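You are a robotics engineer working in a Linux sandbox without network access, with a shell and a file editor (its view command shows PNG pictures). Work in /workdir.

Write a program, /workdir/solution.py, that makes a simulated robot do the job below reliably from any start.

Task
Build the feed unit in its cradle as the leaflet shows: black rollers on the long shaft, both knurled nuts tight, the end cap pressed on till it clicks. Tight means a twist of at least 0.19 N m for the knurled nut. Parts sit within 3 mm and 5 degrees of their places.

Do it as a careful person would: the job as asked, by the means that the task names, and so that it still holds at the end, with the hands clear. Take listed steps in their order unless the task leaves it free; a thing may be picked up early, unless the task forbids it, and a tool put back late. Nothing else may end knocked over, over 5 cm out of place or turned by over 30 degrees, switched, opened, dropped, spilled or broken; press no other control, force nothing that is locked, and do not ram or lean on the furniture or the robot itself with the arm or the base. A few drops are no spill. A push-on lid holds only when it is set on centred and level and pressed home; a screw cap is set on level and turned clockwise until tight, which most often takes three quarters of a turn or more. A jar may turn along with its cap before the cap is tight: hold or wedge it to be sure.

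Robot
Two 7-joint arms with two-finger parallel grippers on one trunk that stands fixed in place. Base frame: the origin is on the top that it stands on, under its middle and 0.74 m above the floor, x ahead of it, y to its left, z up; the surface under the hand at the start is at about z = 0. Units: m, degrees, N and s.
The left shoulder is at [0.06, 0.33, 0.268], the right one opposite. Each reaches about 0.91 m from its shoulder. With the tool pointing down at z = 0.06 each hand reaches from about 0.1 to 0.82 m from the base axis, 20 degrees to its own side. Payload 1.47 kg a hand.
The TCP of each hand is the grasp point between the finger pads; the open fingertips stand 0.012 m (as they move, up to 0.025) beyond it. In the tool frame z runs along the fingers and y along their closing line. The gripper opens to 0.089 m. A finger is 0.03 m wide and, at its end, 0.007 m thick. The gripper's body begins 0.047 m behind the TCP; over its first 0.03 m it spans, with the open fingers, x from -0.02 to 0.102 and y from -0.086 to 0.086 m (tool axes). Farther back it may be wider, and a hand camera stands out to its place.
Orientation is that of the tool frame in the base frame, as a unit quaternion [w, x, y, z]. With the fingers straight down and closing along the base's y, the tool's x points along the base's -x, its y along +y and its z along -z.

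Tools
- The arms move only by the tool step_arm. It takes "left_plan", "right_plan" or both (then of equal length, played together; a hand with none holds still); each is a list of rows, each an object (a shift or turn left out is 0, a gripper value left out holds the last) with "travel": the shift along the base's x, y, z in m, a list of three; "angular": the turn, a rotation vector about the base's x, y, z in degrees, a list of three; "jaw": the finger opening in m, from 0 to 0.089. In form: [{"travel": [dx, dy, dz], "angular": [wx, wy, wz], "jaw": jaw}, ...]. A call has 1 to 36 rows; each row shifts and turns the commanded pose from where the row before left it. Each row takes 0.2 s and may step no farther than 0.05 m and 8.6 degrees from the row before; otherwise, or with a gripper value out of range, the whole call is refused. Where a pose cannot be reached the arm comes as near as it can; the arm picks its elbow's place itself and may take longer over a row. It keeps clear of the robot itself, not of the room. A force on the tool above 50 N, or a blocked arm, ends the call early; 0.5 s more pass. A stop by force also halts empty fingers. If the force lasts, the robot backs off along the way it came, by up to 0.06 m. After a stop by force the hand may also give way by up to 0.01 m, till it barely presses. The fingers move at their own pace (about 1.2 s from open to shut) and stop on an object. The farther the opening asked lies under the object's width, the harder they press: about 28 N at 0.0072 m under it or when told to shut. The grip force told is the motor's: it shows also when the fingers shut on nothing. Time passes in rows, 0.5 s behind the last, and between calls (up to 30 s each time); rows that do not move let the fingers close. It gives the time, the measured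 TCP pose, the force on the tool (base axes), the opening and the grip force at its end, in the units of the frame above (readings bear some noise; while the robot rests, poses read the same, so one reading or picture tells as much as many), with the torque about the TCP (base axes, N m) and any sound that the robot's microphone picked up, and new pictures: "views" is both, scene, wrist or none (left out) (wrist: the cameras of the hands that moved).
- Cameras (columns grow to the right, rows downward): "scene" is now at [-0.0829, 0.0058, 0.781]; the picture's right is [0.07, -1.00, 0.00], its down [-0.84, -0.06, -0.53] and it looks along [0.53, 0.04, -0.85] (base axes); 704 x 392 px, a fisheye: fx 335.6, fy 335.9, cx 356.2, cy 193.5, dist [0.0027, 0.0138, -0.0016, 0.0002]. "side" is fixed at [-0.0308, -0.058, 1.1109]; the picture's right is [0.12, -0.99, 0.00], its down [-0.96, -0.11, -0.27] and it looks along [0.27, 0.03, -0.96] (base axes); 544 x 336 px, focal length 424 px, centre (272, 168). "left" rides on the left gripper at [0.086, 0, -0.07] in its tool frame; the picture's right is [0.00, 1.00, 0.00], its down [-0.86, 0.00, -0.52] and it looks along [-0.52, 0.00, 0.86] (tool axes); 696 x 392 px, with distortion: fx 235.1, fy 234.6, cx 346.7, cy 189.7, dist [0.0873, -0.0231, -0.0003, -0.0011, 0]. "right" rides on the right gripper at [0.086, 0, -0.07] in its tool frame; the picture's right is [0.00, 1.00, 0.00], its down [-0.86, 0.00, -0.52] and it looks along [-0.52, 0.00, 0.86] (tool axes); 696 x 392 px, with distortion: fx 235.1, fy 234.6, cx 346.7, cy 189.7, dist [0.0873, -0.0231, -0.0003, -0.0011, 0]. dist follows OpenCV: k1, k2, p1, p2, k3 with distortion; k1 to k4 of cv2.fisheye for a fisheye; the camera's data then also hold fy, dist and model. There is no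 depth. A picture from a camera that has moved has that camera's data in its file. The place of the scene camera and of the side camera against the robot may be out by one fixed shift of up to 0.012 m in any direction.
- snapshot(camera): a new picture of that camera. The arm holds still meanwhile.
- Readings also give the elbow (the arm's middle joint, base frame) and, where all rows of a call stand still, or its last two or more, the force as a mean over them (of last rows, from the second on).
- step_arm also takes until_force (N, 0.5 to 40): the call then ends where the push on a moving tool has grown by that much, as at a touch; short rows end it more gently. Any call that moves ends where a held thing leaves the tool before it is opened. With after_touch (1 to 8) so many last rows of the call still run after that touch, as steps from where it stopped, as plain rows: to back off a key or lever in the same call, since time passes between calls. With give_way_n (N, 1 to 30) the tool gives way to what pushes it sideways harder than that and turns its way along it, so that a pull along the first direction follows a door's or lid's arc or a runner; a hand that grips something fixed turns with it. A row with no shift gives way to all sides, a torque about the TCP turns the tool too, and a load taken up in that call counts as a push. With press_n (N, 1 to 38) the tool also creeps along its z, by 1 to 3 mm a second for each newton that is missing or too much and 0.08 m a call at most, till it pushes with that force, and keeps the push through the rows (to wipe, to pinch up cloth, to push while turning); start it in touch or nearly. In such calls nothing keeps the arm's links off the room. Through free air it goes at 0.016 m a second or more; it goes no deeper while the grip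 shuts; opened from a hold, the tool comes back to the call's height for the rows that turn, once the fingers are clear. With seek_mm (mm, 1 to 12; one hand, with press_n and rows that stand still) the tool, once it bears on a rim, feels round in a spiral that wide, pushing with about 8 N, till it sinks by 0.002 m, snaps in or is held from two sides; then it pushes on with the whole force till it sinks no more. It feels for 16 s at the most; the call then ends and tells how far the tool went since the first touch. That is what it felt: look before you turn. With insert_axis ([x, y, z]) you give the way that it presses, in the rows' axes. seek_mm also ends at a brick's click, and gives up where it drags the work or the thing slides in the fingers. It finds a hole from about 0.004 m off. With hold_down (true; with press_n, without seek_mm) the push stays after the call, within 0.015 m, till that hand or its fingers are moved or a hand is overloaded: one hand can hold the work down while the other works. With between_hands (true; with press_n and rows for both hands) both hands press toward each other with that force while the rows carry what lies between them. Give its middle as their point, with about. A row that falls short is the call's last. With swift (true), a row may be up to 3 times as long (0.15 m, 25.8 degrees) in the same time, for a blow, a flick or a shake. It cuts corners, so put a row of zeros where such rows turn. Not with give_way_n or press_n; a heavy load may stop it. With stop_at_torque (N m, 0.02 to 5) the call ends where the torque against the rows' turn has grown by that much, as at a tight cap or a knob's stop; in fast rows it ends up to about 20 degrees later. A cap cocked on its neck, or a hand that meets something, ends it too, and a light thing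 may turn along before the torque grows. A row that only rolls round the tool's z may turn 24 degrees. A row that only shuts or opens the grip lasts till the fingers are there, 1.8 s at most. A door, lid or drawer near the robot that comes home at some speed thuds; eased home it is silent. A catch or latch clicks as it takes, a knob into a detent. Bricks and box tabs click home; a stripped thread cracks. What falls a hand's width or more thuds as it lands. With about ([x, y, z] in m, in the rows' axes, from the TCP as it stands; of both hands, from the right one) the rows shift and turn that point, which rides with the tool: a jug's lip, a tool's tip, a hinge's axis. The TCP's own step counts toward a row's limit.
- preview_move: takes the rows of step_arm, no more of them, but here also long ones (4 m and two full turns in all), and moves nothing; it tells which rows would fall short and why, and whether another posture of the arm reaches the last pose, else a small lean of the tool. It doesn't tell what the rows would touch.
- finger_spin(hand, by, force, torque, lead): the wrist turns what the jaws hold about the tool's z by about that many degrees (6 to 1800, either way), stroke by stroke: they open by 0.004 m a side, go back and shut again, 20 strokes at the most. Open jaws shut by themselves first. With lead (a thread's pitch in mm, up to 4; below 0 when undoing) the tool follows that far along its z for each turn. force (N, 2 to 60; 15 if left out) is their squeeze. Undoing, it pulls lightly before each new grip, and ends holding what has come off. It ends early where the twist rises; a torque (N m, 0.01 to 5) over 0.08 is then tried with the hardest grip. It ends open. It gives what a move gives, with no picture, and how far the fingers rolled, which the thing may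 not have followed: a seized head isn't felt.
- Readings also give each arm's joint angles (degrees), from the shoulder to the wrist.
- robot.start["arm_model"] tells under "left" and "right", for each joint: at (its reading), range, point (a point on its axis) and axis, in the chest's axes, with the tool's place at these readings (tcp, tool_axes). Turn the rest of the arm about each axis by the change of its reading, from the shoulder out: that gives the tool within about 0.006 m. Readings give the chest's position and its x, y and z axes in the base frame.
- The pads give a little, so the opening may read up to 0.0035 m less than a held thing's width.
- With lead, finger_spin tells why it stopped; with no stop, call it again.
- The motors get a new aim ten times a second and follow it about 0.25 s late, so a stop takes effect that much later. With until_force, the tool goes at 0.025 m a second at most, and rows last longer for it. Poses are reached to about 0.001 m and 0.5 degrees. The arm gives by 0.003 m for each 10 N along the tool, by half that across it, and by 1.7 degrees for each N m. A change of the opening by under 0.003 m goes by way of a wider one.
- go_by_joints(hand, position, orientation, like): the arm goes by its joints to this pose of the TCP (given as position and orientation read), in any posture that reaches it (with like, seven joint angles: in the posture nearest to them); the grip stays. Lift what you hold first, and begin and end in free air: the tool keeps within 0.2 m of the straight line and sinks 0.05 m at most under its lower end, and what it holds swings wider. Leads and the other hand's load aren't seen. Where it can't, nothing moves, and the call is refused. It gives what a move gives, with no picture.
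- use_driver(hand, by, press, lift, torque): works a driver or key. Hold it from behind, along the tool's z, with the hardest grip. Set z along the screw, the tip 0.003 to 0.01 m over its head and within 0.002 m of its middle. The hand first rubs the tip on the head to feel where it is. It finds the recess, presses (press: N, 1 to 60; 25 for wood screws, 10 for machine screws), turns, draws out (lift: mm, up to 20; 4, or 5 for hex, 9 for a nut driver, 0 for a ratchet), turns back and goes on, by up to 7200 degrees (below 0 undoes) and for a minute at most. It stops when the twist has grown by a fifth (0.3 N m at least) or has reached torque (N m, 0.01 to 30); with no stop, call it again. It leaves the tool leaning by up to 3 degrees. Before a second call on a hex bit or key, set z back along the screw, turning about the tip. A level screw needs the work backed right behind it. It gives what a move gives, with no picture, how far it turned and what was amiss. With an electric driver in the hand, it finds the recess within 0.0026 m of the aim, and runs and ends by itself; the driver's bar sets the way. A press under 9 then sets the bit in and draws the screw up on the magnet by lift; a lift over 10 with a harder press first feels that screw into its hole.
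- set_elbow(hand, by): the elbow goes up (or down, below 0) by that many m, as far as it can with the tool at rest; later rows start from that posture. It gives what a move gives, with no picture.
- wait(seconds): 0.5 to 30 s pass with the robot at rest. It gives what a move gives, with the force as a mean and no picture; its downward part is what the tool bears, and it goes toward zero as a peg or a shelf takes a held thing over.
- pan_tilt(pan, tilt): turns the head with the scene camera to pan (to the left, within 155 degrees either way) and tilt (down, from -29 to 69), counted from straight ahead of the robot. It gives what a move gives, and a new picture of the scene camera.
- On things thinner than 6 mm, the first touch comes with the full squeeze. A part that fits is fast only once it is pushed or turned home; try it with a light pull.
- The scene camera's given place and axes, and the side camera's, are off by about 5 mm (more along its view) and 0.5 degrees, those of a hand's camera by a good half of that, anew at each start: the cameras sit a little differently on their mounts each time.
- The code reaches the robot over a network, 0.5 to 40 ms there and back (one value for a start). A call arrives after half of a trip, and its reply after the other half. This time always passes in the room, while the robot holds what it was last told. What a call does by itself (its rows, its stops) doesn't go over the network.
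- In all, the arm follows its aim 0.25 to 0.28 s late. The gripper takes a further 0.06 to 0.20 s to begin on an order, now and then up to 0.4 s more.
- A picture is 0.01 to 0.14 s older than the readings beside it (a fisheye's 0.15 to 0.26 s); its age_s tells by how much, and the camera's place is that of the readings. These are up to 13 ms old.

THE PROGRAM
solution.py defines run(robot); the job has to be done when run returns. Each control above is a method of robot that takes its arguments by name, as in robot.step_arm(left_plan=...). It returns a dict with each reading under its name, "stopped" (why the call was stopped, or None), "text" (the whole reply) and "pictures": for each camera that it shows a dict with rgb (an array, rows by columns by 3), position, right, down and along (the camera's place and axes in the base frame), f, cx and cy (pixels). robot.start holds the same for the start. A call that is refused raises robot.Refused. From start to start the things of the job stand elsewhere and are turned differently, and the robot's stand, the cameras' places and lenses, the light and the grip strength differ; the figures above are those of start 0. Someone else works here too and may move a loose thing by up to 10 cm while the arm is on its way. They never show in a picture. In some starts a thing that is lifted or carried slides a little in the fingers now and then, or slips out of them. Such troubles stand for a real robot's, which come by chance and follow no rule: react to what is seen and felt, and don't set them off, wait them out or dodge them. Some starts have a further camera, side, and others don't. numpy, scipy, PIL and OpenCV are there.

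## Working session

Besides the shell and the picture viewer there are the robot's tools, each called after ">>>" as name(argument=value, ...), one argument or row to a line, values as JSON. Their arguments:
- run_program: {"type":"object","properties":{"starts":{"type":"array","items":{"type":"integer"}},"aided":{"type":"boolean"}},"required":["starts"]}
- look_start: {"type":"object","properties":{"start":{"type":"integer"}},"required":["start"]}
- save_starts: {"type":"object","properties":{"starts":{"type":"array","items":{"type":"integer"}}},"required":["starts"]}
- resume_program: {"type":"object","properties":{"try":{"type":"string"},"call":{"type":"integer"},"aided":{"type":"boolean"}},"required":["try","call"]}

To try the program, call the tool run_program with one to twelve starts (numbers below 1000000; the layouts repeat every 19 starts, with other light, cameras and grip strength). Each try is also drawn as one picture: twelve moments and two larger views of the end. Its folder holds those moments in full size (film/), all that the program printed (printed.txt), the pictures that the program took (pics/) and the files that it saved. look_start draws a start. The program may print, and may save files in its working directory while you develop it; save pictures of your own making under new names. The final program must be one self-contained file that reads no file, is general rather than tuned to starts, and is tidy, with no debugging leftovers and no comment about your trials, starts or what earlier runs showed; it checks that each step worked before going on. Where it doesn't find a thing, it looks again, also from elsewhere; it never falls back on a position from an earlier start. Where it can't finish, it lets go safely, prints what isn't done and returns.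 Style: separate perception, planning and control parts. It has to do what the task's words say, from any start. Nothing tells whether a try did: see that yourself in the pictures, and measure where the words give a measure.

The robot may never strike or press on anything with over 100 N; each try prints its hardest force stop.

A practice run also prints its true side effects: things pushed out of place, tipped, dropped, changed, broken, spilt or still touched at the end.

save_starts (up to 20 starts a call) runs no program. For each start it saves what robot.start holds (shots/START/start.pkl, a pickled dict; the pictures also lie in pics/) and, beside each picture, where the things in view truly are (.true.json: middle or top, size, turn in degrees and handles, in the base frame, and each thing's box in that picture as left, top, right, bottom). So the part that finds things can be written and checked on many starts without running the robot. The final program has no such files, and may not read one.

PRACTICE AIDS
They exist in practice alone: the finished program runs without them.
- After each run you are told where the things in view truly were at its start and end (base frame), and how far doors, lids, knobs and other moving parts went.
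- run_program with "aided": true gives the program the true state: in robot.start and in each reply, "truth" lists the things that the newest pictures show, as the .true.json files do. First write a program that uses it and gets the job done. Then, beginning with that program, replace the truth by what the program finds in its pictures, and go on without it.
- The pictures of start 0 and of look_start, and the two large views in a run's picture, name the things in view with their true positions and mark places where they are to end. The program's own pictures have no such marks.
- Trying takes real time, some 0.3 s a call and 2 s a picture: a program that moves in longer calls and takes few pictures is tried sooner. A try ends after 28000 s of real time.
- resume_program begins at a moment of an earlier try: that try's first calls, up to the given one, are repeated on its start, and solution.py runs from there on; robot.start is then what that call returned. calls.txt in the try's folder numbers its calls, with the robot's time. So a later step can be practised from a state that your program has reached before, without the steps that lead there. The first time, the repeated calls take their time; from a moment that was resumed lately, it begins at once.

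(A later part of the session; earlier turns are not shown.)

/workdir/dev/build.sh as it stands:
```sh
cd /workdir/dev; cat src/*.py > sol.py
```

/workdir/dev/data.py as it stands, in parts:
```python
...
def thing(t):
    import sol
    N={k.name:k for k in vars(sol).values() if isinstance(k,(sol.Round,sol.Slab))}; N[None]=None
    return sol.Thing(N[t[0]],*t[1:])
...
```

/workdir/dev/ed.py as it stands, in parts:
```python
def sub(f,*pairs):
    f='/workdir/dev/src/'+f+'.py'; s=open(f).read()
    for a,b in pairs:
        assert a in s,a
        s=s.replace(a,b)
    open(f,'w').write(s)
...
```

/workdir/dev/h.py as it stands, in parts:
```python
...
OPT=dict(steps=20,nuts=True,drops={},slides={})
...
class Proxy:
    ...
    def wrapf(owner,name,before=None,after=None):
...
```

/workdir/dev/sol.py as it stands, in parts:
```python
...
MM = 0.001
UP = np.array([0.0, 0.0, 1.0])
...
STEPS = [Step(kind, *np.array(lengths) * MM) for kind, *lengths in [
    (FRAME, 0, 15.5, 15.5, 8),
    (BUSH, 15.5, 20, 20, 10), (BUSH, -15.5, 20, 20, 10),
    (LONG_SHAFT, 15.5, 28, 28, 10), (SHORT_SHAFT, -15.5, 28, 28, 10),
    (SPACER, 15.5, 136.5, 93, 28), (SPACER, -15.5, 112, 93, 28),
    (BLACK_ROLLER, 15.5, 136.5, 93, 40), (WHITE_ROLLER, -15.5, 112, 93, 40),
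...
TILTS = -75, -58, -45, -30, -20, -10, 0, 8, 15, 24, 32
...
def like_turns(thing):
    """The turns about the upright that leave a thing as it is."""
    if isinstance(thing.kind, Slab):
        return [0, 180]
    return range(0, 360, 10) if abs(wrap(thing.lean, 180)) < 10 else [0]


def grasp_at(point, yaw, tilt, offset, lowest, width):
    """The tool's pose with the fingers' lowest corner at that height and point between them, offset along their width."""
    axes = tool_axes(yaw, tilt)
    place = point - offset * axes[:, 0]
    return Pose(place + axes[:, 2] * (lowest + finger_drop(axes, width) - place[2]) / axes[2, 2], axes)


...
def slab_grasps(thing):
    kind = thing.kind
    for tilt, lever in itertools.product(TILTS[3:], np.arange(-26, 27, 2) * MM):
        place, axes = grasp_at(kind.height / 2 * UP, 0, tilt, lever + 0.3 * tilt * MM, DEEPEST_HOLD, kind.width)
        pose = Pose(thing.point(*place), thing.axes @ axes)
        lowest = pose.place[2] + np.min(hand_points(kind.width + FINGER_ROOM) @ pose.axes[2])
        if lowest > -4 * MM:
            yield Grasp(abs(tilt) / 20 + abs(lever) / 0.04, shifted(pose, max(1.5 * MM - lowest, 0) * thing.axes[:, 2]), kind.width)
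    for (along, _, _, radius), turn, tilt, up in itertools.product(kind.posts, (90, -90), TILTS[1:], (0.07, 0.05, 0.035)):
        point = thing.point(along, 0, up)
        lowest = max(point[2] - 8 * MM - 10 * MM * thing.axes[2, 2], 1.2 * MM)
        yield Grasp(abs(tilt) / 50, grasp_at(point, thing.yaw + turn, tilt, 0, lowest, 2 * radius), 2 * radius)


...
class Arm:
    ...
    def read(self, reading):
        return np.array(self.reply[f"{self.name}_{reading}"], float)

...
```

```bash
cd /workdir/dev; cat h.py mk.sh; ls
```

```text
# ---- dev harness ----
import pickle,time,sys,traceback
np.set_printoptions(precision=2,suppress=True,linewidth=200)
OPT=dict(steps=20,nuts=True,drops={},slides={})
OPT.update(__OPT__)
class Proxy:
    def __init__(s,r): s.r=r; s.start=r.start; s.Refused=r.Refused; s.n=0; s.f=open('trace.txt','w'); s.truth=[]; s.clock=0; s.hook=None; s.joints=[]
    def __getattr__(s,name):
        def call(**kw):
            if s.hook: s.hook(name,kw)
            try: rep=getattr(s.r,name)(**kw)
            except s.Refused as e: print('#',s.n,'REFUSED',name,str(e)[:200],file=s.f); raise
            s.n+=1; s.clock=rep.get('clock',s.clock)
            if name=='snapshot': s.truth=rep.get('truth') or []
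            h=kw.get('hand') or ('left' if 'left_plan' in kw else 'right' if 'right_plan' in kw else None)
            o={k:v for k,v in kw.items() if not k.endswith('plan') and k!='insert_axis'}
            if h and h+'_position' in rep:
                print(s.n,rep['clock'],name[:4],h[0],len(kw.get(h+'_plan',[])),o or '',np.array(rep[h+'_position'])*1000,rep[h+'_wrist_force'],rep[h+'_gripper_width'],str(rep['stopped'] or '').split('): ')[-1][:60],rep.get('heard',''),rep.get('fingers rolled',''),file=s.f,flush=True)
                if 'out of reach' in rep['text']: print('# REACH',np.round(rep[h+'_joint angles']),rep['text'][rep['text'].index('out of reach')+48:].split('\n')[0][:110],file=s.f)
                s.joints.append((s.n,h,rep[h+'_joint angles'],rep[h+'_position'],rep[h+'_orientation'],rep[h+'_elbow'],rep[h+'_wrist_force'],rep[h+'_moment'],rep[h+'_gripper_width']))
            elif name=='preview_move':
                if 'fall short' in rep['text']: print('#',s.n,'PREVIEW',rep['text'][:200],file=s.f)
            elif name!='wait': print(s.n,name,o,file=s.f)
            return rep
        return call
_run=run
def run(robot):
    T0=time.time(); P=Proxy(robot); G=globals(); rec=[]; rng=np.random.default_rng(int(abs(robot.start['pictures']['left']['rgb'].sum())))
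    def log(*a): print('#',P.n,*a,file=P.f,flush=True)
    def T(t): return (t.kind.name,t.place,t.axes,t.score)
    def true_near(t):
        tr=P.truth['things'] if isinstance(P.truth,dict) else P.truth
        c=t.point(up=0.054) if t.kind is FRAME else t.middle
        tr=[x for x in tr if x['name'].split()[-1]==t.kind.name.split()[-1]]
        if not tr: return None
        x=min(tr,key=lambda x:np.linalg.norm(np.array(x['centre'])-c)); return np.round(np.r_[(x['centre']-c)*1000,x.get('tilt',0)],1)
    def wrapf(owner,name,before=None,after=None):
        f=owner[name] if isinstance(owner,dict) else getattr(owner,name)
        static=not isinstance(owner,dict) and isinstance(owner.__dict__[name],staticmethod)
        def g(*a,**k):
            if before: before(*a,**k)
            r=f(*a,**k)
            if after: after(r,*a,**k)
            return r
        owner.__setitem__(name,g) if isinstance(owner,dict) else setattr(owner,name,staticmethod(g) if static else g)
    B=[]
    wrapf(Builder,'build',lambda b:B.append(b))
    def seen(r,t,v,*a,**k):
        who=sys._getframe(2).f_code.co_name
        if who=='seen_at_seat': return
        log('SEEN',who,t.kind.name,np.round((r.place-t.place)*1000,1),'%.2f'%r.score,'true',true_near(t))
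        rec.append(dict(n=P.n,who=who,thing=T(t),seen=T(r),eye=(v.eye,v.axes),true=true_near(t),step=len(B[0].bench.built),pose=[tuple(a.pose) for a in B[0].arms if not a.parked]))
    for nm in ('seen_close','seen_in_hand','seen_at_seat'):
        if nm in G: wrapf(G,nm,after=seen)
    def exam(r,g,vs,fl):
        log('EXAM',g.kind.name,np.round(g.middle*1000),'%.2f'%g.score,'->',np.round(r.middle*1000),'lean %.0f score %.2f'%(r.lean,r.score),'true',true_near(r))
        rec.append(dict(n=P.n,who='exam',thing=T(g),seen=T(r),views=[(v.n,v.eye,v.axes) for v in vs],true=true_near(r),things=[(t.kind and t.kind.name,t.place,t.axes) for t in B[0].scout.bench.things]))
    wrapf(G,'examine',after=exam)
    def tumb(r,k,vs,*a):
        log('TUMB',k.name,[(np.round(t.middle*1000),round(float(t.score),2)) for t in r[:4]])
        rec.append(dict(n=P.n,who='tumb',kind=k.name,views=[(v.n,v.eye,v.axes,v.earlier and v.earlier.n) for v in vs],truth=sum([v.truth for v in vs],[]),things=[(t.kind and t.kind.name,t.place,t.axes) for t in B[0].scout.bench.things]))
    wrapf(G,'find_tumbled',after=tumb)
    def looked(v,a): v.n=P.n; v.truth=list(P.truth['things'] if isinstance(P.truth,dict) else P.truth)
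    wrapf(Arm,'look',after=looked)
    tilt=lambda p: round(np.degrees(np.arcsin(np.clip(-p.axes[2,0],-1,1))))
    wrapf(Builder,'take',lambda b,p:log('TAKE',len(b.bench.built),p.thing.kind.name,p.arm.name,'fit' if p.fits else 'aside','cost %.1f'%p.cost,np.round(p.thing.place*1000),'lean %.0f'%p.thing.lean,'tilt',tilt(p.start),tilt(p.goal),'roll',round(roll_of(p.start,p.arm.shoulder)),round(roll_of(p.goal,p.arm.shoulder)),'t',P.clock))
    def rel(a):
        b=B[0].bench; st=STEPS[len(b.built)]; return (a.load.place-b.cradle.point(st.along))*1000 if a.held else a.pose.place*1000
    wrapf(Arm,'feel_down',after=lambda r,a,*x:log('DOWN',rel(a),r))
    wrapf(Arm,'stir',after=lambda r,a:log('STIR',rel(a)))
    wrapf(Scout,'survey',after=lambda b,s:log('SURVEY',b.cradle.place*1000,'%.2f'%b.cradle.yaw,len(b.loose),[a.mount*1000 for a in s.arms]))
    wrapf(Scout,'search',lambda s:log('SEARCH',[k.name for k in s.bench.lacking]))
    Trouble.__init__=lambda s,m:(log('TROUBLE',m),Exception.__init__(s,m))[1]
    Defeat.__init__=lambda s,m:(log('DEFEAT',m),Exception.__init__(s,m))[1]
    def after_fit(r,b,plan,st):
        a=plan.arm; t=b.bench.in_place(st)
        def seat_low(): seen_close(t,a.look(),1.5*MM)
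        def seat_high(): seen_close(t,a.look(),1.5*MM)
        seat_low(); a.move(raised(a.pose,0.19)); seat_high()
    if OPT.get('seatlook'): wrapf(Builder,'fit',after=after_fit)
    def do(b,st):
        if len(b.bench.built)>=OPT['steps']: raise Defeat('dev end')
    wrapf(Builder,'do',do)
    only=OPT.get('only',range(20)); STEPS[:]=[STEPS[i] for i in only]
    drops=dict(OPT['drops']) if isinstance(OPT['drops'],dict) else {int(k):1 for k in rng.choice(OPT['among'],OPT['drops'],replace=False)}
    def carry(a,*x):
        i=len(B[0].bench.built)
        if a.held.kind is STEPS[i].kind and rng.random()<drops.pop(only[i],0):
            def hook(name,kw):
                if name!='step_arm': return
                rows=kw[a.name+'_plan']; k=rng.integers(1,len(rows)); P.hook=None; log('DROP',a.held.kind.name,k,len(rows))
                robot.step_arm(**{a.name+'_plan':rows[:k]+[dict(r,jaw=a.held_width+0.005) for r in rows[k:k+3]]}); P.n+=1
                rows[:]=[{'jaw':0.0}]
            P.hook=hook
    wrapf(Arm,'carry',carry)
    try: _run(P)
    except Exception: log('CRASH',' | '.join(l.strip() for l in traceback.format_exc().splitlines() if 'File' in l and ', in g' not in l or 'Error' in l)[-700:]); print('CRASH')
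    pickle.dump(rec,open('rec.pkl','wb')); pickle.dump(P.joints,open('joints.pkl','wb'))
    log('END',len(B[0].bench.built) if B and B[0].bench else None,P.clock,'real',round(time.time()-T0),'cpu',round(time.process_time())); print('\n'*3000)
cd /workdir/dev; sh build.sh; (cat sol.py; sed "s/__OPT__/dict($1)/" h.py) > ../solution.py; python -m pyflakes sol.py 2>/dev/null; python -c "import sol"
ba.py
base0.py
build.sh
cam.py
data.py
dims.py
ed.py
f.sh
feat.py
feat2.py
g.py
g2.py
g3.py
h.py
m0.npy
mk.sh
mont.py
plotw.py
q.sh
sol.py
src
src_015
src_021
src_022
t1.py
t_cal.py
t_col.py
t_col2.py
t_fall.py
t_hold.py
t_j.py
t_plan.py
t_prev.py
t_rec.py
t_seat.py
t_show.py
t_sim.py
t_slab.py
t_slip.py
t_st.py
t_stat.py
t_survey.py
t_sv.py
t_tiles.py
t_wr.py
world0.pkl
world1.pkl
world10.pkl
world11.pkl
world12.pkl
world13.pkl
world14.pkl
world15.pkl
world16.pkl
world17.pkl
world18.pkl
world2.pkl
world3.pkl
world4.pkl
world5.pkl
world6.pkl
world7.pkl
world8.pkl
world9.pkl
x1.py
x2.py
x3.py
x4.py
```

```bash
cd /workdir; cat dev/t_j.py dev/f.sh dev/q.sh dev/ed.py; ls tries 2>/dev/null | tail -8; ls | head -30
```

```text
import pickle,glob,sys,numpy as np
for f in sorted(glob.glob('/workdir/runs/%s*/joints.pkl'%sys.argv[1])):
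    J=pickle.load(open(f,'rb')); q=np.array([j[2] for j in J])
    print(f.split('/')[3],np.histogram(abs(q[:,2]),[0,15,30,45,60,75,100,180])[0],np.histogram(q[:,1],[-180,-45,-30,-10,10,30,180])[0])
if len(sys.argv)>2:
    for j in J:
        if int(sys.argv[2])<=j[0]<=int(sys.argv[3]): print(j[0],j[1][0],np.round(j[2]).astype(int),np.round(np.array(j[3])*1000).astype(int),np.round(j[4],2),np.round(j[5],2))
f () 
{ 
    awk -v a=$2 -v b=$3 '{n=($1=="#")?$2:$1} n>=a&&n<=b' runs/$1/trace.txt | sed 's/the force on the tool changed.*/FORCE/; s/  */ /g' | cut -c1-${4:-130};
    echo
}
grep -E "^# .*(${2:-TROUBLE|CRASH|DEFEAT|END})" /workdir/runs/$1*/trace.txt -H | sed 's/.*runs.0.._start//; s/.trace.txt:#//; s/array//g; s/  */ /g' | cut -c1-${3:-150}
def sub(f,*pairs):
    f='/workdir/dev/src/'+f+'.py'; s=open(f).read()
    for a,b in pairs:
        assert a in s,a
        s=s.replace(a,b)
    open(f,'w').write(s)
def cut(f,a,b,new):
    f='/workdir/dev/src/'+f+'.py'; s=open(f).read(); i=s.index(a); j=s.index(b,i) if b else len(s)
    open(f,'w').write(s[:i]+new+s[j:])
dev
pics
runs
shots
solution.py
start0
```

```bash
cd /workdir; sh dev/q.sh 023_start41 "TAKE|TROUBLE|REACH|PREVIEW|REFUSED|DROP|EXAM|SEARCH|END" 170; grep -c set_ runs/023*/trace.txt; grep -c go_b runs/023*/trace.txt
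```

```text
41 65 TAKE 0 lower frame right aside cost 2.3 [ 192. -342. 0.] lean 0 tilt -20 -20 roll 38 37 t 81.8
41 82 DROP lower frame 5 13
41 84 TROUBLE the lower frame slipped out of the fingers
41 84 SEARCH ['lower frame']
41 REACH [-174. 62. 132. 117. -44. 108. 46.] row 1
41 146 EXAM lower frame [ 220. -457. 6.] 0.61 -> [ 221. -456. 6.] lean 0 score 0.57 true [ 0.3 -0.6 -0.5 0. ]
41 146 TAKE 0 lower frame right aside cost 1.7 [ 221. -456. 0.] lean 0 tilt 0 0 roll 232 280 t 215.4
41 164 TAKE 0 lower frame right fit cost 1.2 [ 342. -585. 0.] lean 0 tilt 0 0 roll 192 267 t 247.2
41 196 TAKE 1 top plate right fit cost 0.4 [ 399. -495. 0.] lean 0 tilt 0 0 roll 199 269 t 287.8
41 205 TROUBLE the top plate is no longer where it was
41 205 SEARCH ['top plate']
41 REACH [-175. 60. 131. 117. -44. 107. 45.] row 1
41 265 EXAM top plate [ 326. -469. 5.] 0.82 -> [ 326. -469. 5.] lean 1 score 0.54 true [-0.3 -0.5 -0.5 0. ]
41 265 TAKE 1 top plate right fit cost 0.8 [ 326. -469. 0.] lean 0 tilt 0 0 roll 200 267 t 391.0
41 281 DROP top plate 10 19
41 283 TROUBLE the top plate slipped out of the fingers
41 291 SEARCH ['top plate']
41 REACH [-175. 61. 132. 117. -44. 108. 46.] row 1
41 350 EXAM top plate [ 362. -444. 5.] 0.41 -> [ 360. -445. 11.] lean 15 score 0.53 true [ 1. -0.1 -0.1 165. ]
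41 350 TAKE 1 top plate right aside cost 0.6 [ 359. -444. 6.] lean 15 tilt 0 0 roll 79 84 t 509.5
41 372 TROUBLE the right hand did not get to [ 0.4 -0.48 0.04] (stopped in row 1 (right hand): the force on the tool changed by as much as was asked; the commanded pose n
41 389 EXAM top plate [ 360. -444. 15.] 0.81 -> [ 359. -444. 12.] lean 16 score 0.54 true [ -0.4 -1.1 -0.5 164. ]
41 389 SEARCH []
41 389 TAKE 1 top plate right aside cost 0.5 [ 358. -443. 6.] lean 16 tilt 0 0 roll 79 44 t 566.8
41 419 EXAM top plate [ 404. -481. 5.] 0.79 -> [ 403. -481. 5.] lean 0 score 0.52 true [ 0.2 -0.5 -0.4 180. ]
41 419 TAKE 1 top plate right fit cost 0.4 [ 403. -481. 0.] lean 0 tilt 0 0 roll 224 269 t 612.7
41 504 END 2 724.1 real 788 cpu 67
runs/023_start38/trace.txt:7
runs/023_start41/trace.txt:22
runs/023_start43/trace.txt:29
runs/023_start46/trace.txt:5
runs/023_start50/trace.txt:11
runs/023_start53/trace.txt:20
runs/023_start38/trace.txt:0
runs/023_start41/trace.txt:3
runs/023_start43/trace.txt:2
runs/023_start46/trace.txt:0
runs/023_start50/trace.txt:0
runs/023_start53/trace.txt:0
```

```bash
cd /workdir; bash -c '. dev/f.sh; f 023_start41 84 125; f 023_start41 419 504' | grep -v snap | cut -c1-120 | head -130
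```

```text
84 120.9 step r 1 [ 232. -493.6 111.7] [0.2, 1.1, -0.5] 0.0077 
# 84 TROUBLE the lower frame slipped out of the fingers
# 84 SEARCH ['lower frame']
86 124.7 step r 16 [ 455.4 -621.3 251.6] [0.3, 0.7, -0.2] 0.0887 
90 127.6 step r 6 [ 321.3 -624.1 248.6] [-0.1, 0.5, 0.3] 0.0887 
94 131.9 step r 14 [ 325.3 -525.9 250. ] [-0.2, 0.1, 0.3] 0.0887 
98 136.3 step r 14 [ 303.3 -386.9 250.9] [-0.8, 0.4, 0.0] 0.0887 
102 139.4 step r 7 [ 454.5 -425.7 250.3] [-0.3, 0.9, -0.2] 0.0887 
106 145.8 step r 24 [ 93.1 -676.1 348.8] [-0.3, -0.8, 0.2] 0.0887 
108 152.9 step l 32 [455.3 -18.1 250.5] [0.1, -0.6, -0.8] 0.0891 
109 154.0 set_ l 0 {'hand': 'left', 'by': 0.0189990803299718} [455.1 -18.1 250.1] [-0.3, -0.4, -0.1] 0.0891 
113 162.0 step l 32 [ 89.6 674.8 348.2] [-0.7, -0.2, 0.2] 0.0891 
114 163.2 set_ l 0 {'hand': 'left', 'by': 0.21755638561601764} [ 90.3 674.6 349. ] [-0.2, -0.3, -0.4] 0.0891 
115 163.9 step l 1 [ 89.9 674.7 350.7] [0.5, 0.2, 0.4] 0.0891 
116 167.7 go_b l 0 {'hand': 'left', 'position': [0.09050450996168034, 0.678668144332111, 0.35], 'like': [-85, -15, 0, 11
118 174.4 step l 30 [325.2 -26.6 249.8] [-0.4, 1.2, 0.0] 0.0891 
119 176.1 set_ l 0 {'hand': 'left', 'by': 0.16294604715883276} [325. -26.7 248.8] [-0.1, 0.0, -0.2] 0.0891 
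123 180.4 step l 14 [ 324. -123.1 250.6] [0.7, 0.2, 0.3] 0.0891 

# 419 EXAM top plate [ 404. -481. 5.] 0.79 -> [ 403. -481. 5.] lean 0 score 0.52 true [ 0.2 -0.5 -0.4 180. ]
# 419 TAKE 1 top plate right fit cost 0.4 [ 403. -481. 0.] lean 0 tilt 0 0 roll 224 269 t 612.7
421 621.0 step r 13 [ 405.5 -481.4 210.5] [0.5, 0.9, -0.6] 0.089 
425 623.5 step r 5 [ 402.6 -479.3 150.5] [0.4, 0.6, 0.7] 0.0515 
426 628.5 step r 3 {'until_force': 6} [ 402.1 -480. 44.3] [0.7, 0.5, -0.7] 0.0515 
# 428 SEEN take top plate [-0.9 -0.1 0. ] 0.74 true [ -0. -0.5 0. 180. ]
429 630.8 step r 1 {'until_force': 6} [ 402.3 -481.9 24.5] [0.0, 0.9, -0.9] 0.0515 
430 631.5 step r 1 [ 402.7 -481. 25.6] [-0.1, -0.3, 0.3] 0.0515 
431 632.2 step r 1 [ 402.8 -481.1 25.6] [-0.9, 0.2, -0.5] 0.0515 
432 632.9 step r 1 [ 402.2 -479.7 25.6] [-0.2, -0.3, -0.3] 0.0515 
433 633.6 step r 1 [ 402.1 -479.8 25.6] [0.2, 0.3, -0.1] 0.0515 
434 634.4 step r 1 [ 401.7 -480.7 25.6] [0.0, -0.3, 0.3] 0.0515 
435 636.2 step r 1 [ 401.7 -480.8 25.6] [0.2, 0.6, 0.0] 0.0439 
437 640.0 step r 16 [ 321.6 -327.4 192.3] [0.4, 0.3, -1.3] 0.0439 
# 439 SEEN fit top plate [0.2 0.7 0. ] 0.71 true [ 0.5 1. 0.3 180. ]
440 642.5 step r 1 {'until_force': 6} [ 322.9 -323.3 169.3] [-0.6, 0.3, -1.5] 0.0439 
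441 643.2 step r 1 [ 322.2 -324.9 167.1] [-0.4, 0.0, -1.2] 0.0439 
442 643.9 step r 1 [ 322. -324.5 166.6] [-0.7, -0.3, -1.4] 0.0439 
443 644.6 step r 1 [ 321.9 -324.7 166.1] [0.0, -0.4, -1.9] 0.0439 
444 645.3 step r 1 [ 322.8 -325. 166.6] [-0.1, 0.0, -1.4] 0.0439 
445 646.0 step r 1 [ 322.7 -324.9 166.5] [-0.3, -0.6, -1.2] 0.0439 
446 646.8 step r 1 [ 322.6 -326.2 165.7] [0.7, 0.6, -1.7] 0.0439 
447 651.9 step r 36 {'until_force': 2.8} [ 322.2 -324.1 142. ] [-0.7, 0.2, -1.7] 0.0439 FORCE
# 447 DOWN [ -0.01 0.87 116.4 ] True
448 654.2 step r 9 {'press_n': 2.8} [ 322.7 -324.8 139.3] [0.3, -3.1, -1.6] 0.0439 
# 448 STIR [ 0.46 0.13 113.7 ]
449 655.8 step r 19 {'until_force': 2.8} [ 322.4 -325. 134.7] [0.6, -0.6, -1.5] 0.0439 FORCE
# 449 DOWN [ 0.19 -0.03 109.1 ] True
450 658.1 step r 9 {'press_n': 2.8} [ 322.8 -325.1 130.5] [-0.9, -4.3, 2.2] 0.0439 
# 450 STIR [ 0.63 -0.17 104.9 ]
451 659.1 step r 11 {'until_force': 2.8} [ 322.8 -325.2 130.5] [0.1, -0.3, 0.0] 0.0439 FORCE
# 451 DOWN [ 0.56 -0.27 104.9 ] True
452 661.4 step r 9 {'press_n': 2.8} [ 322.7 -325.2 130.5] [0.1, 0.1, 0.0] 0.0439 
# 452 STIR [ 0.49 -0.23 104.9 ]
453 662.1 step r 1 [ 322. -325. 131.9] [0.8, -0.1, -2.1] 0.0439 
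454 663.4 step r 12 {'until_force': 2.8} [ 321.6 -325. 130.9] [1.1, -0.8, -0.4] 0.0439 FORCE
# 454 DOWN [ -0.61 -0.03 105.3 ] True
455 665.7 step r 9 {'press_n': 2.8} [ 321.9 -325. 130.6] [1.3, -2.0, 1.6] 0.0439 
# 455 STIR [ -0.23 -0.03 105. ]
456 666.4 step r 1 [ 321.3 -324.8 130.8] [1.0, -2.8, -2.4] 0.0439 
457 667.1 step r 1 [ 322.1 -324.5 131.6] [-0.2, -2.8, -2.7] 0.0439 
458 667.8 step r 1 [ 322.3 -324.9 133.2] [-0.2, -2.6, -2.2] 0.0439 
459 668.9 step r 13 {'until_force': 2.8} [ 322.6 -324.9 133.1] [-0.3, -0.6, -0.7] 0.0439 FORCE
# 459 DOWN [ 0.39 0.07 107.5 ] True
460 671.2 step r 9 {'press_n': 2.8} [ 323. -324.9 130.6] [0.0, 0.7, 0.4] 0.0439 
# 460 STIR [ 0.79 0.07 105. ]
461 672.1 step r 11 {'until_force': 2.8} [ 322.7 -324.9 130.7] [0.2, -0.5, -0.3] 0.0439 FORCE
# 461 DOWN [ 0.49 0.07 105.1 ] True
462 674.5 step r 9 {'press_n': 2.8} [ 323.1 -324.8 130.6] [-0.8, -3.0, 1.1] 0.0439 
# 462 STIR [ 0.89 0.17 105. ]
463 675.2 step r 1 [ 323.1 -324.7 130.9] [-0.9, -2.3, -0.7] 0.0439 
464 675.9 step r 1 [ 323.3 -324.7 132.1] [0.0, -2.0, -2.8] 0.0439 
465 676.9 step r 12 {'until_force': 2.8} [ 323.1 -325. 133. ] [-0.5, -0.7, -1.7] 0.0439 FORCE
# 465 DOWN [ 0.89 -0.03 107.4 ] True
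466 679.2 step r 9 {'press_n': 2.8} [ 323.5 -324.9 130.7] [-1.0, -3.9, 0.4] 0.0439 
# 466 STIR [ 1.26 0.03 105.1 ]
467 680.1 step r 11 {'until_force': 2.8} [ 323.3 -325. 130.6] [-0.6, -0.5, 0.2] 0.0439 FORCE
# 467 DOWN [ 1.09 -0.03 105. ] True
468 682.4 step r 9 {'press_n': 2.8} [ 324.3 -324.9 130.8] [-1.2, -0.5, -0.5] 0.0439 
# 468 STIR [ 2.09 0.07 105.2 ]
469 683.1 step r 1 [ 322.6 -324.2 131.1] [0.7, -3.8, -2.3] 0.0439 
470 683.8 step r 1 [ 321.9 -323.9 132.8] [0.5, -2.5, -2.7] 0.0439 
471 684.5 step r 1 [ 322.6 -323.9 132.8] [-0.8, -2.7, -1.4] 0.0439 
472 685.7 step r 13 {'until_force': 2.8} [ 322.8 -324.4 131.5] [-2.1, -4.8, -0.7] 0.0439 FORCE
# 472 DOWN [ 0.56 0.46 105.9 ] True
473 688.0 step r 9 {'press_n': 2.8} [ 323.4 -324.3 131.1] [-2.3, -7.2, 3.0] 0.0439 
# 473 STIR [ 1.12 0.52 105.5 ]
474 688.7 step r 1 [ 322.4 -324.4 131.7] [1.0, -4.7, -1.5] 0.0439 
475 689.4 step r 1 [ 320.6 -324. 132.5] [0.1, -1.5, -1.9] 0.0439 
476 690.1 step r 1 [ 321.1 -323.5 133. ] [0.3, -2.5, -2.3] 0.0439 
477 690.9 step r 1 [ 320.3 -323.6 133.3] [0.7, -1.7, -1.9] 0.0439 
478 691.6 step r 1 [ 321. -324.2 133.6] [-0.5, -2.0, -2.0] 0.0439 
479 692.6 step r 14 {'until_force': 2.8} [ 321.9 -324.7 133.4] [0.1, -2.8, -2.0] 0.0439 FORCE
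# 479 DOWN [ -0.34 0.3 107.8 ] True
480 694.9 step r 9 {'press_n': 2.8} [ 322.4 -324.8 130.6] [0.0, -4.8, 1.0] 0.0439 
# 480 STIR [ 0.23 0.13 105. ]
481 696.0 step r 11 {'until_force': 2.8} [ 322.5 -324.6 130.7] [0.3, -4.8, 1.1] 0.0439 FORCE
# 481 DOWN [ 0.26 0.33 105.1 ] True
482 698.3 step r 9 {'press_n': 2.8} [ 322.5 -324.8 130.6] [-1.0, -4.9, 1.6] 0.0439 
# 482 STIR [ 0.33 0.2 105. ]
483 699.0 step r 1 [ 321.7 -324.3 131.1] [1.0, -2.9, -1.3] 0.0439 
484 699.7 step r 1 [ 320.5 -325.1 132.8] [1.3, 0.5, -1.8] 0.0439 
485 700.4 step r 1 [ 320.5 -326.1 132.2] [0.9, -1.1, -1.4] 0.0439 
486 701.1 step r 1 [ 321.5 -325.5 132.5] [-0.1, -0.6, -1.2] 0.0439 
487 702.4 step r 13 {'until_force': 2.8} [ 322. -325. 130.6] [0.4, 0.0, 0.4] 0.0439 FORCE
# 487 DOWN [ -0.21 -0.03 105. ] True
488 704.7 step r 9 {'press_n': 2.8} [ 321.9 -325. 130.6] [0.6, 0.1, 1.1] 0.0439 
# 488 STIR [ -0.31 -0.03 105. ]
489 705.4 step r 1 [ 322.3 -325.4 131.1] [1.5, -0.3, -1.8] 0.0439 
490 706.2 step r 1 [ 322. -326.3 132.7] [-0.3, 0.4, -1.6] 0.0439 
491 706.9 step r 1 [ 322.1 -326.3 132.7] [-0.6, 0.9, -2.0] 0.0439 
492 707.6 step r 1 [ 323. -325.6 133. ] [-0.7, 0.1, -1.3] 0.0439 
493 708.3 step r 1 [ 322.8 -325.6 132.5] [0.2, 0.0, -1.1] 0.0439 
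494 709.0 step r 1 [ 323.2 -326.6 132.7] [-0.8, 1.8, -1.8] 0.0439 
495 710.3 step r 13 {'until_force': 2.8} [ 322.9 -326.8 131.3] [-0.6, -0.1, -1.4] 0.0439 FORCE
# 495 DOWN [ 0.66 -1.8 105.7 ] True
496 712.6 step r 9 {'press_n': 2.8} [ 322.6 -326.7 127.1] [-0.3, -0.4, -1.9] 0.0439 
# 496 STIR [ 0.36 -1.62 101.5 ]
497 715.0 step r 8 {'until_force': 2.8} [ 323. -326.3 120.9] [-0.4, -0.2, -1.7] 0.0439 FORCE
# 497 DOWN [ 0.76 -1.3 95.3 ] True
498 715.9 step r 1 [ 323.3 -326. 120.6] [0.2, 0.9, 0.0] 0.0514 
500 719.0 step r 13 [ 322.8 -324.8 189.5] [-1.1, -0.4, 0.8] 0.0887 
# 502 SEEN sees_in_unit top plate [ 0.1 -0.2 0. ] 0.61 true [ 0.7 -0.5 0. 180. ]
504 724.1 step r 17 [ 90.8 -680.1 349.1] [0.6, -0.7, -0.7] 0.0887 
# 504 END 2 724.1 real 788 cpu 67
```

```bash
cd /workdir; python dev/t_j.py 023_start41 1 125 | grep " r " | cut -c1-120
```

```text
4 r [-18 -30  34 123  16  83  10] [ 382 -170  329] [-0.  1.  0.  0.] [-0.03 -0.27  0.54]
8 r [-52   4  15 108  -1  68  54] [ 455 -625  252] [ 0.    0.71 -0.71 -0.  ] [ 0.11 -0.38  0.56]
12 r [-60 -16  11 129   3  66  39] [ 322 -624  249] [-0.    0.71 -0.71  0.  ] [ 0.05 -0.3   0.56]
16 r [-41 -29   4 140   2  69 -38] [ 322 -525  252] [0. 1. 0. 0.] [-0.02 -0.27  0.55]
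20 r [ -11  -47   -1  152   -1   75 -102] [ 302 -385  248] [0.   0.71 0.71 0.  ] [-0.11 -0.29  0.51]
24 r [ -11  -13   -2  126    0   67 -103] [ 456 -425  253] [-0.    0.71  0.71  0.  ] [ 0.05 -0.33  0.56]
28 r [   2  -40    0  159    0   61 -135] [ 324 -325  179] [-0.    0.37  0.93 -0.  ] [-0.09 -0.33  0.52]
32 r [-19 -42  19 160  14  62 -57] [ 322 -323  177] [ 0.    0.92  0.39 -0.  ] [-0.09 -0.26  0.52]
36 r [-41 -50  38 157  30  69  18] [ 326 -326  182] [ 0.    0.93 -0.37 -0.  ] [-0.07 -0.17  0.49]
37 r [-21 -42  20 158  15  63  31] [ 326 -327  182] [ 0.    0.93 -0.37  0.  ] [-0.09 -0.26  0.52]
41 r [-42 -51  40 157  32  69 108] [ 325 -322  178] [-0.   -0.39  0.92  0.  ] [-0.07 -0.17  0.48]
42 r [-18 -42  19 159  14  62 123] [ 325 -322  178] [-0.   -0.39  0.92  0.  ] [-0.08 -0.26  0.52]
46 r [-19 -40 -45 118 -27  92  28] [  93 -680  352] [-0.    0.74 -0.68  0.  ] [-0.1  -0.31  0.51]
47 r [-54 -27 -23 120 -10  85  11] [  93 -681  352] [-0.    0.74 -0.67 -0.  ] [-0.01 -0.27  0.55]
69 r [-58 -62  36 157  15  92 124] [ 208 -397  210] [-0.17 -0.11  0.98 -0.02] [-0.04 -0.11  0.44]
70 r [-37 -52  20 158   4  89 140] [ 208 -397  209] [-0.17 -0.11  0.98 -0.02] [-0.09 -0.19  0.49]
74 r [-37 -50  23 166   6  78 142] [ 204 -400  150] [-0.17 -0.11  0.98 -0.02] [-0.08 -0.19  0.5 ]
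75 r [-37 -48  24 165   6  77 142] [ 210 -399  149] [-0.17 -0.11  0.98 -0.02] [-0.08 -0.2   0.5 ]
78 r [-38 -37  29 172   8  60 145] [ 211 -399   79] [-0.17 -0.11  0.98 -0.02] [-0.03 -0.22  0.53]
79 r [-38 -37  29 172   8  60 145] [ 211 -399   79] [-0.17 -0.11  0.98 -0.02] [-0.03 -0.22  0.53]
80 r [-37 -38  29 172   9  60 145] [ 210 -399   80] [-0.17 -0.11  0.98 -0.02] [-0.04 -0.22  0.53]
81 r [-38 -38  29 172   8  60 145] [ 210 -399   80] [-0.17 -0.11  0.98 -0.02] [-0.04 -0.23  0.53]
84 r [-57 -23  22 158  -1  61 150] [ 232 -494  112] [-0.17  0.06  0.98  0.01] [ 0.04 -0.26  0.56]
86 r [-45   3   9 109   0  68  54] [ 455 -621  252] [-0.    0.71 -0.71  0.  ] [ 0.12 -0.37  0.56]
90 r [-50 -15   1 129   0  66  41] [ 321 -624  249] [-0.    0.71 -0.71 -0.  ] [ 0.04 -0.31  0.56]
94 r [-33 -29  -3 140  -2  68 -35] [ 325 -526  250] [ 0.  1. -0.  0.] [-0.02 -0.28  0.55]
98 r [ -5 -47  -6 151  -5  76 -98] [ 303 -387  251] [-0.    0.7   0.71 -0.  ] [-0.12 -0.32  0.51]
102 r [  -2  -13  -10  127   -2   66 -102] [ 454 -426  250] [0.   0.71 0.71 0.  ] [ 0.05 -0.34  0.56]
106 r [-59 -27 -20 121  -9  84   9] [  93 -676  349] [-0.    0.74 -0.68  0.  ] [-0.   -0.26  0.55]
```

```bash
cd /workdir; python dev/t_j.py 023_start41 1 146 | grep " l " | cut -c1-120; bash -c '. dev/f.sh; f 023_start41 123 135' | cut -c1-150
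```

```text
2 l [-48 -29 -28 120 -13  86  13] [ 91 679 350] [0.   0.74 0.68 0.  ] [-0.03  0.27  0.55]
49 l [-14  23  66  99 -22  73 146] [457 -23 248] [-0.    0.71  0.71 -0.  ] [0.2  0.32 0.53]
50 l [ -2  17  50  99 -13  71 141] [456 -23 247] [-0.    0.71  0.71 -0.  ] [0.18 0.29 0.54]
54 l [ -3 -11  53 120   9  67 136] [323 -25 253] [0.   0.71 0.71 0.  ] [0.04 0.29 0.56]
58 l [  7  19  61 100 -17  71  72] [ 322 -127  249] [-0.  1. -0.  0.] [0.17 0.27 0.54]
62 l [ -1  34  73  93 -33  78 -14] [ 380 -118  250] [-0.    0.71 -0.71  0.  ] [0.24 0.28 0.5 ]
63 l [ 24  18  36  94 -11  72 -28] [ 380 -118  250] [-0.    0.71 -0.71 -0.  ] [0.16 0.25 0.53]
67 l [-52 -28 -25 121 -12  85  12] [ 89 677 349] [0.   0.74 0.68 0.  ] [-0.02  0.27  0.55]
108 l [-80 -24 110 100  24  73 115] [455 -18 250] [-0.    0.71  0.71 -0.  ] [0.08 0.19 0.53]
109 l [-97 -14 134 100  11  70 124] [455 -18 250] [-0.    0.71  0.71 -0.  ] [0.11 0.23 0.54]
113 l [-148   86  141  113  -59  133   65] [ 90 675 348] [0.   0.74 0.68 0.  ] [-0.17  0.51  0.33]
114 l [-174   62  132  117  -44  108   46] [ 90 675 349] [0.   0.74 0.68 0.  ] [-0.17  0.39  0.44]
115 l [-173   63  132  117  -44  109   47] [ 90 675 351] [0.   0.74 0.68 0.  ] [-0.18  0.4   0.44]
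116 l [-83 -24  -2 120  -1  84   1] [ 90 679 351] [ 0.    0.74  0.68 -0.  ] [0.05 0.26 0.56]
118 l [-51 -66  68 114  59  99  98] [325 -27 250] [-0.    0.71  0.71  0.  ] [-0.07  0.1   0.4 ]
119 l [ -9 -11  58 119  10  67 135] [325 -27 249] [-0.    0.71  0.71  0.  ] [0.04 0.28 0.56]
123 l [  5  19  64 101 -18  72  73] [ 324 -123  251] [-0.  1. -0.  0.] [0.17 0.28 0.54]
127 l [ -2  36  76  93 -35  79 -12] [ 377 -118  250] [ 0.    0.71 -0.71 -0.  ] [0.24 0.29 0.5 ]
128 l [ 22  18  38  95 -11  72 -27] [ 377 -118  250] [ 0.    0.71 -0.71 -0.  ] [0.17 0.25 0.53]
132 l [-52 -28 -25 120 -11  86  11] [ 91 679 349] [ 0.    0.74  0.68 -0.  ] [-0.01  0.27  0.55]
123 180.4 step l 14 [ 324. -123.1 250.6] [0.7, 0.2, 0.3] 0.0891 
125 snapshot {'camera': 'left'}
127 184.8 step l 14 [ 377.4 -118. 249.8] [0.0, 0.2, -0.3] 0.0891 
128 186.2 set_ l 0 {'hand': 'left', 'by': 0.04206123685421942} [ 377.3 -118. 249.5] [0.3, -1.5, 0.2] 0.0891 
130 snapshot {'camera': 'left'}
132 200.9 step l 36 [ 91.1 678.9 349.3] [0.0, -0.3, 0.1] 0.0891 
134 204.0 step r 13 [ 279.6 -429.7 165.5] [0.2, 0.4, -0.7] 0.0887 
135 205.1 set_ r 0 {'hand': 'right', 'by': 0.02744000276804129} [ 279.6 -429.8 165.3] [0.5, -0.2, 1.0] 0.0887 
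```

```bash
cd /workdir/dev; python - <<'E'
from ed import *
sub('c_plan',("""        return [0, 180]
    return range""","""        return [0, 180] if thing.lean < 1 else [0]
    return range"""),
("""    for tilt, lever in itertools.product(TILTS[3:], np.arange(-26, 27, 2) * MM):
        place, axes = grasp_at(kind.height / 2 * UP, 0, tilt,""","""    yaws = [0] if len(like_turns(thing)) > 1 else [0, 180]
    for yaw, tilt, lever in itertools.product(yaws, TILTS[3:], np.arange(-26, 27, 2) * MM):
        place, axes = grasp_at(kind.height / 2 * UP, yaw, tilt,"""))
s=open('h.py').read()
s=s.replace("""    only=OPT.get('only',range(20)); STEPS[:]=[STEPS[i] for i in only]
""","""    only=OPT.get('only',range(20))
    def shrink(b,s):
        STEPS[:]=[STEPS[i] for i in only]; keep=[]
        for p in b.loose: (keep if sum(st.kind is p.kind for st in STEPS)>sum(q.kind is p.kind for q in keep) else b.fixtures).append(p)
        b.loose=keep
    if 'only' in OPT: wrapf(Scout,'survey',after=shrink)
""")
open('h.py','w').write(s)
E
cd /workdir; sh dev/q.sh 023_start46 "TAKE|TROUBLE|REACH|PREVIEW|REFUSED|DROP|EXAM|SEARCH|END" 170
```

```text
46 83 TAKE 0 lower frame left fit cost 1.1 [476. 106. 0.] lean 0 tilt 0 0 roll 310 323 t 102.6
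46 99 DROP lower frame 4 12
46 101 TROUBLE the lower frame slipped out of the fingers
46 101 SEARCH ['lower frame']
46 156 EXAM lower frame [438. 71. 6.] 0.38 -> [438. 71. 11.] lean 4 score 0.34 true [ 0.5 0.1 -0.4 4. ]
46 156 TAKE 0 lower frame right aside cost 1.2 [438. 70. 5.] lean 4 tilt -4 0 roll 51 37 t 208.0
46 172 TROUBLE the right hand did not get to [ 0.22 -0.01 0.04] (stopped in row 1 (right hand): the force on the tool changed by as much as was asked; the commanded pose 
46 189 EXAM lower frame [439. 71. 11.] 0.35 -> [439. 70. 12.] lean 4 score 0.50 true [ 0.8 -0.3 -1. 4. ]
46 189 SEARCH []
46 189 TAKE 0 lower frame right aside cost 1.3 [439. 70. 5.] lean 4 tilt -4 0 roll 52 42 t 268.9
46 207 TROUBLE the right hand did not get to [ 0.22 -0.07 0.04] (stopped in row 1 (right hand): the force on the tool changed by as much as was asked; the commanded pose 
46 224 EXAM lower frame [438. 69. 11.] 0.39 -> [437. 68. 12.] lean 4 score 0.49 true [ 0.1 0.2 -0.7 4. ]
46 224 SEARCH []
46 224 TAKE 0 lower frame right aside cost 1.2 [438. 68. 5.] lean 4 tilt -4 0 roll 52 47 t 332.7
46 240 TROUBLE the right hand did not get to [0.18 0.09 0.04] (stopped in row 1 (right hand): the force on the tool changed by as much as was asked; the commanded pose no
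46 257 EXAM lower frame [438. 69. 13.] 0.38 -> [438. 68. 12.] lean 4 score 0.49 true [ 0.3 0.5 -0.7 4. ]
46 257 SEARCH []
46 257 TAKE 0 lower frame right aside cost 1.3 [438. 68. 5.] lean 4 tilt -4 0 roll 52 196 t 391.4
46 275 TROUBLE the right hand did not get to [0.22 0. 0.04] (stopped in row 1 (right hand): the force on the tool changed by as much as was asked; the commanded pose now 
46 292 EXAM lower frame [440. 68. 11.] 0.35 -> [440. 67. 12.] lean 4 score 0.51 true [ 0.9 0.6 -1. 4. ]
46 292 SEARCH []
46 292 TAKE 0 lower frame left aside cost 1.3 [440. 67. 5.] lean 4 tilt -4 0 roll 133 145 t 455.7
46 312 TROUBLE the left hand did not get to [ 0.22 -0.01 0.04] (stopped in row 1 (left hand): the force on the tool changed by as much as was asked; the commanded pose no
46 329 EXAM lower frame [440. 67. 11.] 0.40 -> [440. 66. 12.] lean 4 score 0.50 true [-0.4 0.3 -1.2 4. ]
46 329 SEARCH []
46 329 TAKE 0 lower frame left aside cost 1.2 [440. 66. 6.] lean 4 tilt -4 0 roll 133 148 t 527.9
46 344 TROUBLE the left hand did not get to [ 0.22 -0.07 0.04] (stopped in row 1 (left hand): the force on the tool changed by as much as was asked; the commanded pose no
46 361 EXAM lower frame [438. 64. 12.] 0.38 -> [440. 63. 12.] lean 4 score 0.49 true [-0.6 0. -0.9 4. ]
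46 361 SEARCH []
46 361 TAKE 0 lower frame left aside cost 1.3 [440. 62. 6.] lean 4 tilt -4 0 roll 133 324 t 585.8
46 377 TROUBLE the left hand did not get to [0.22 0. 0.04] (stopped in row 1 (left hand): the force on the tool changed by as much as was asked; the commanded pose now li
46 394 EXAM lower frame [440. 63. 11.] 0.38 -> [441. 63. 12.] lean 4 score 0.49 true [-0.4 -0.1 -0.9 4. ]
46 394 SEARCH []
46 394 TAKE 0 lower frame left aside cost 1.3 [441. 62. 5.] lean 4 tilt -4 0 roll 133 163 t 649.1
46 423 EXAM lower frame [182. 94. 6.] 0.37 -> [182. 93. 6.] lean 0 score 0.56 true [-0.2 0.6 -0.5 0. ]
46 423 TAKE 0 lower frame left fit cost 1.1 [182. 93. 0.] lean 0 tilt 8 8 roll 163 144 t 707.6
46 469 TROUBLE it does not sit home
46 477 END 0 788.2 real 908 cpu 127
```

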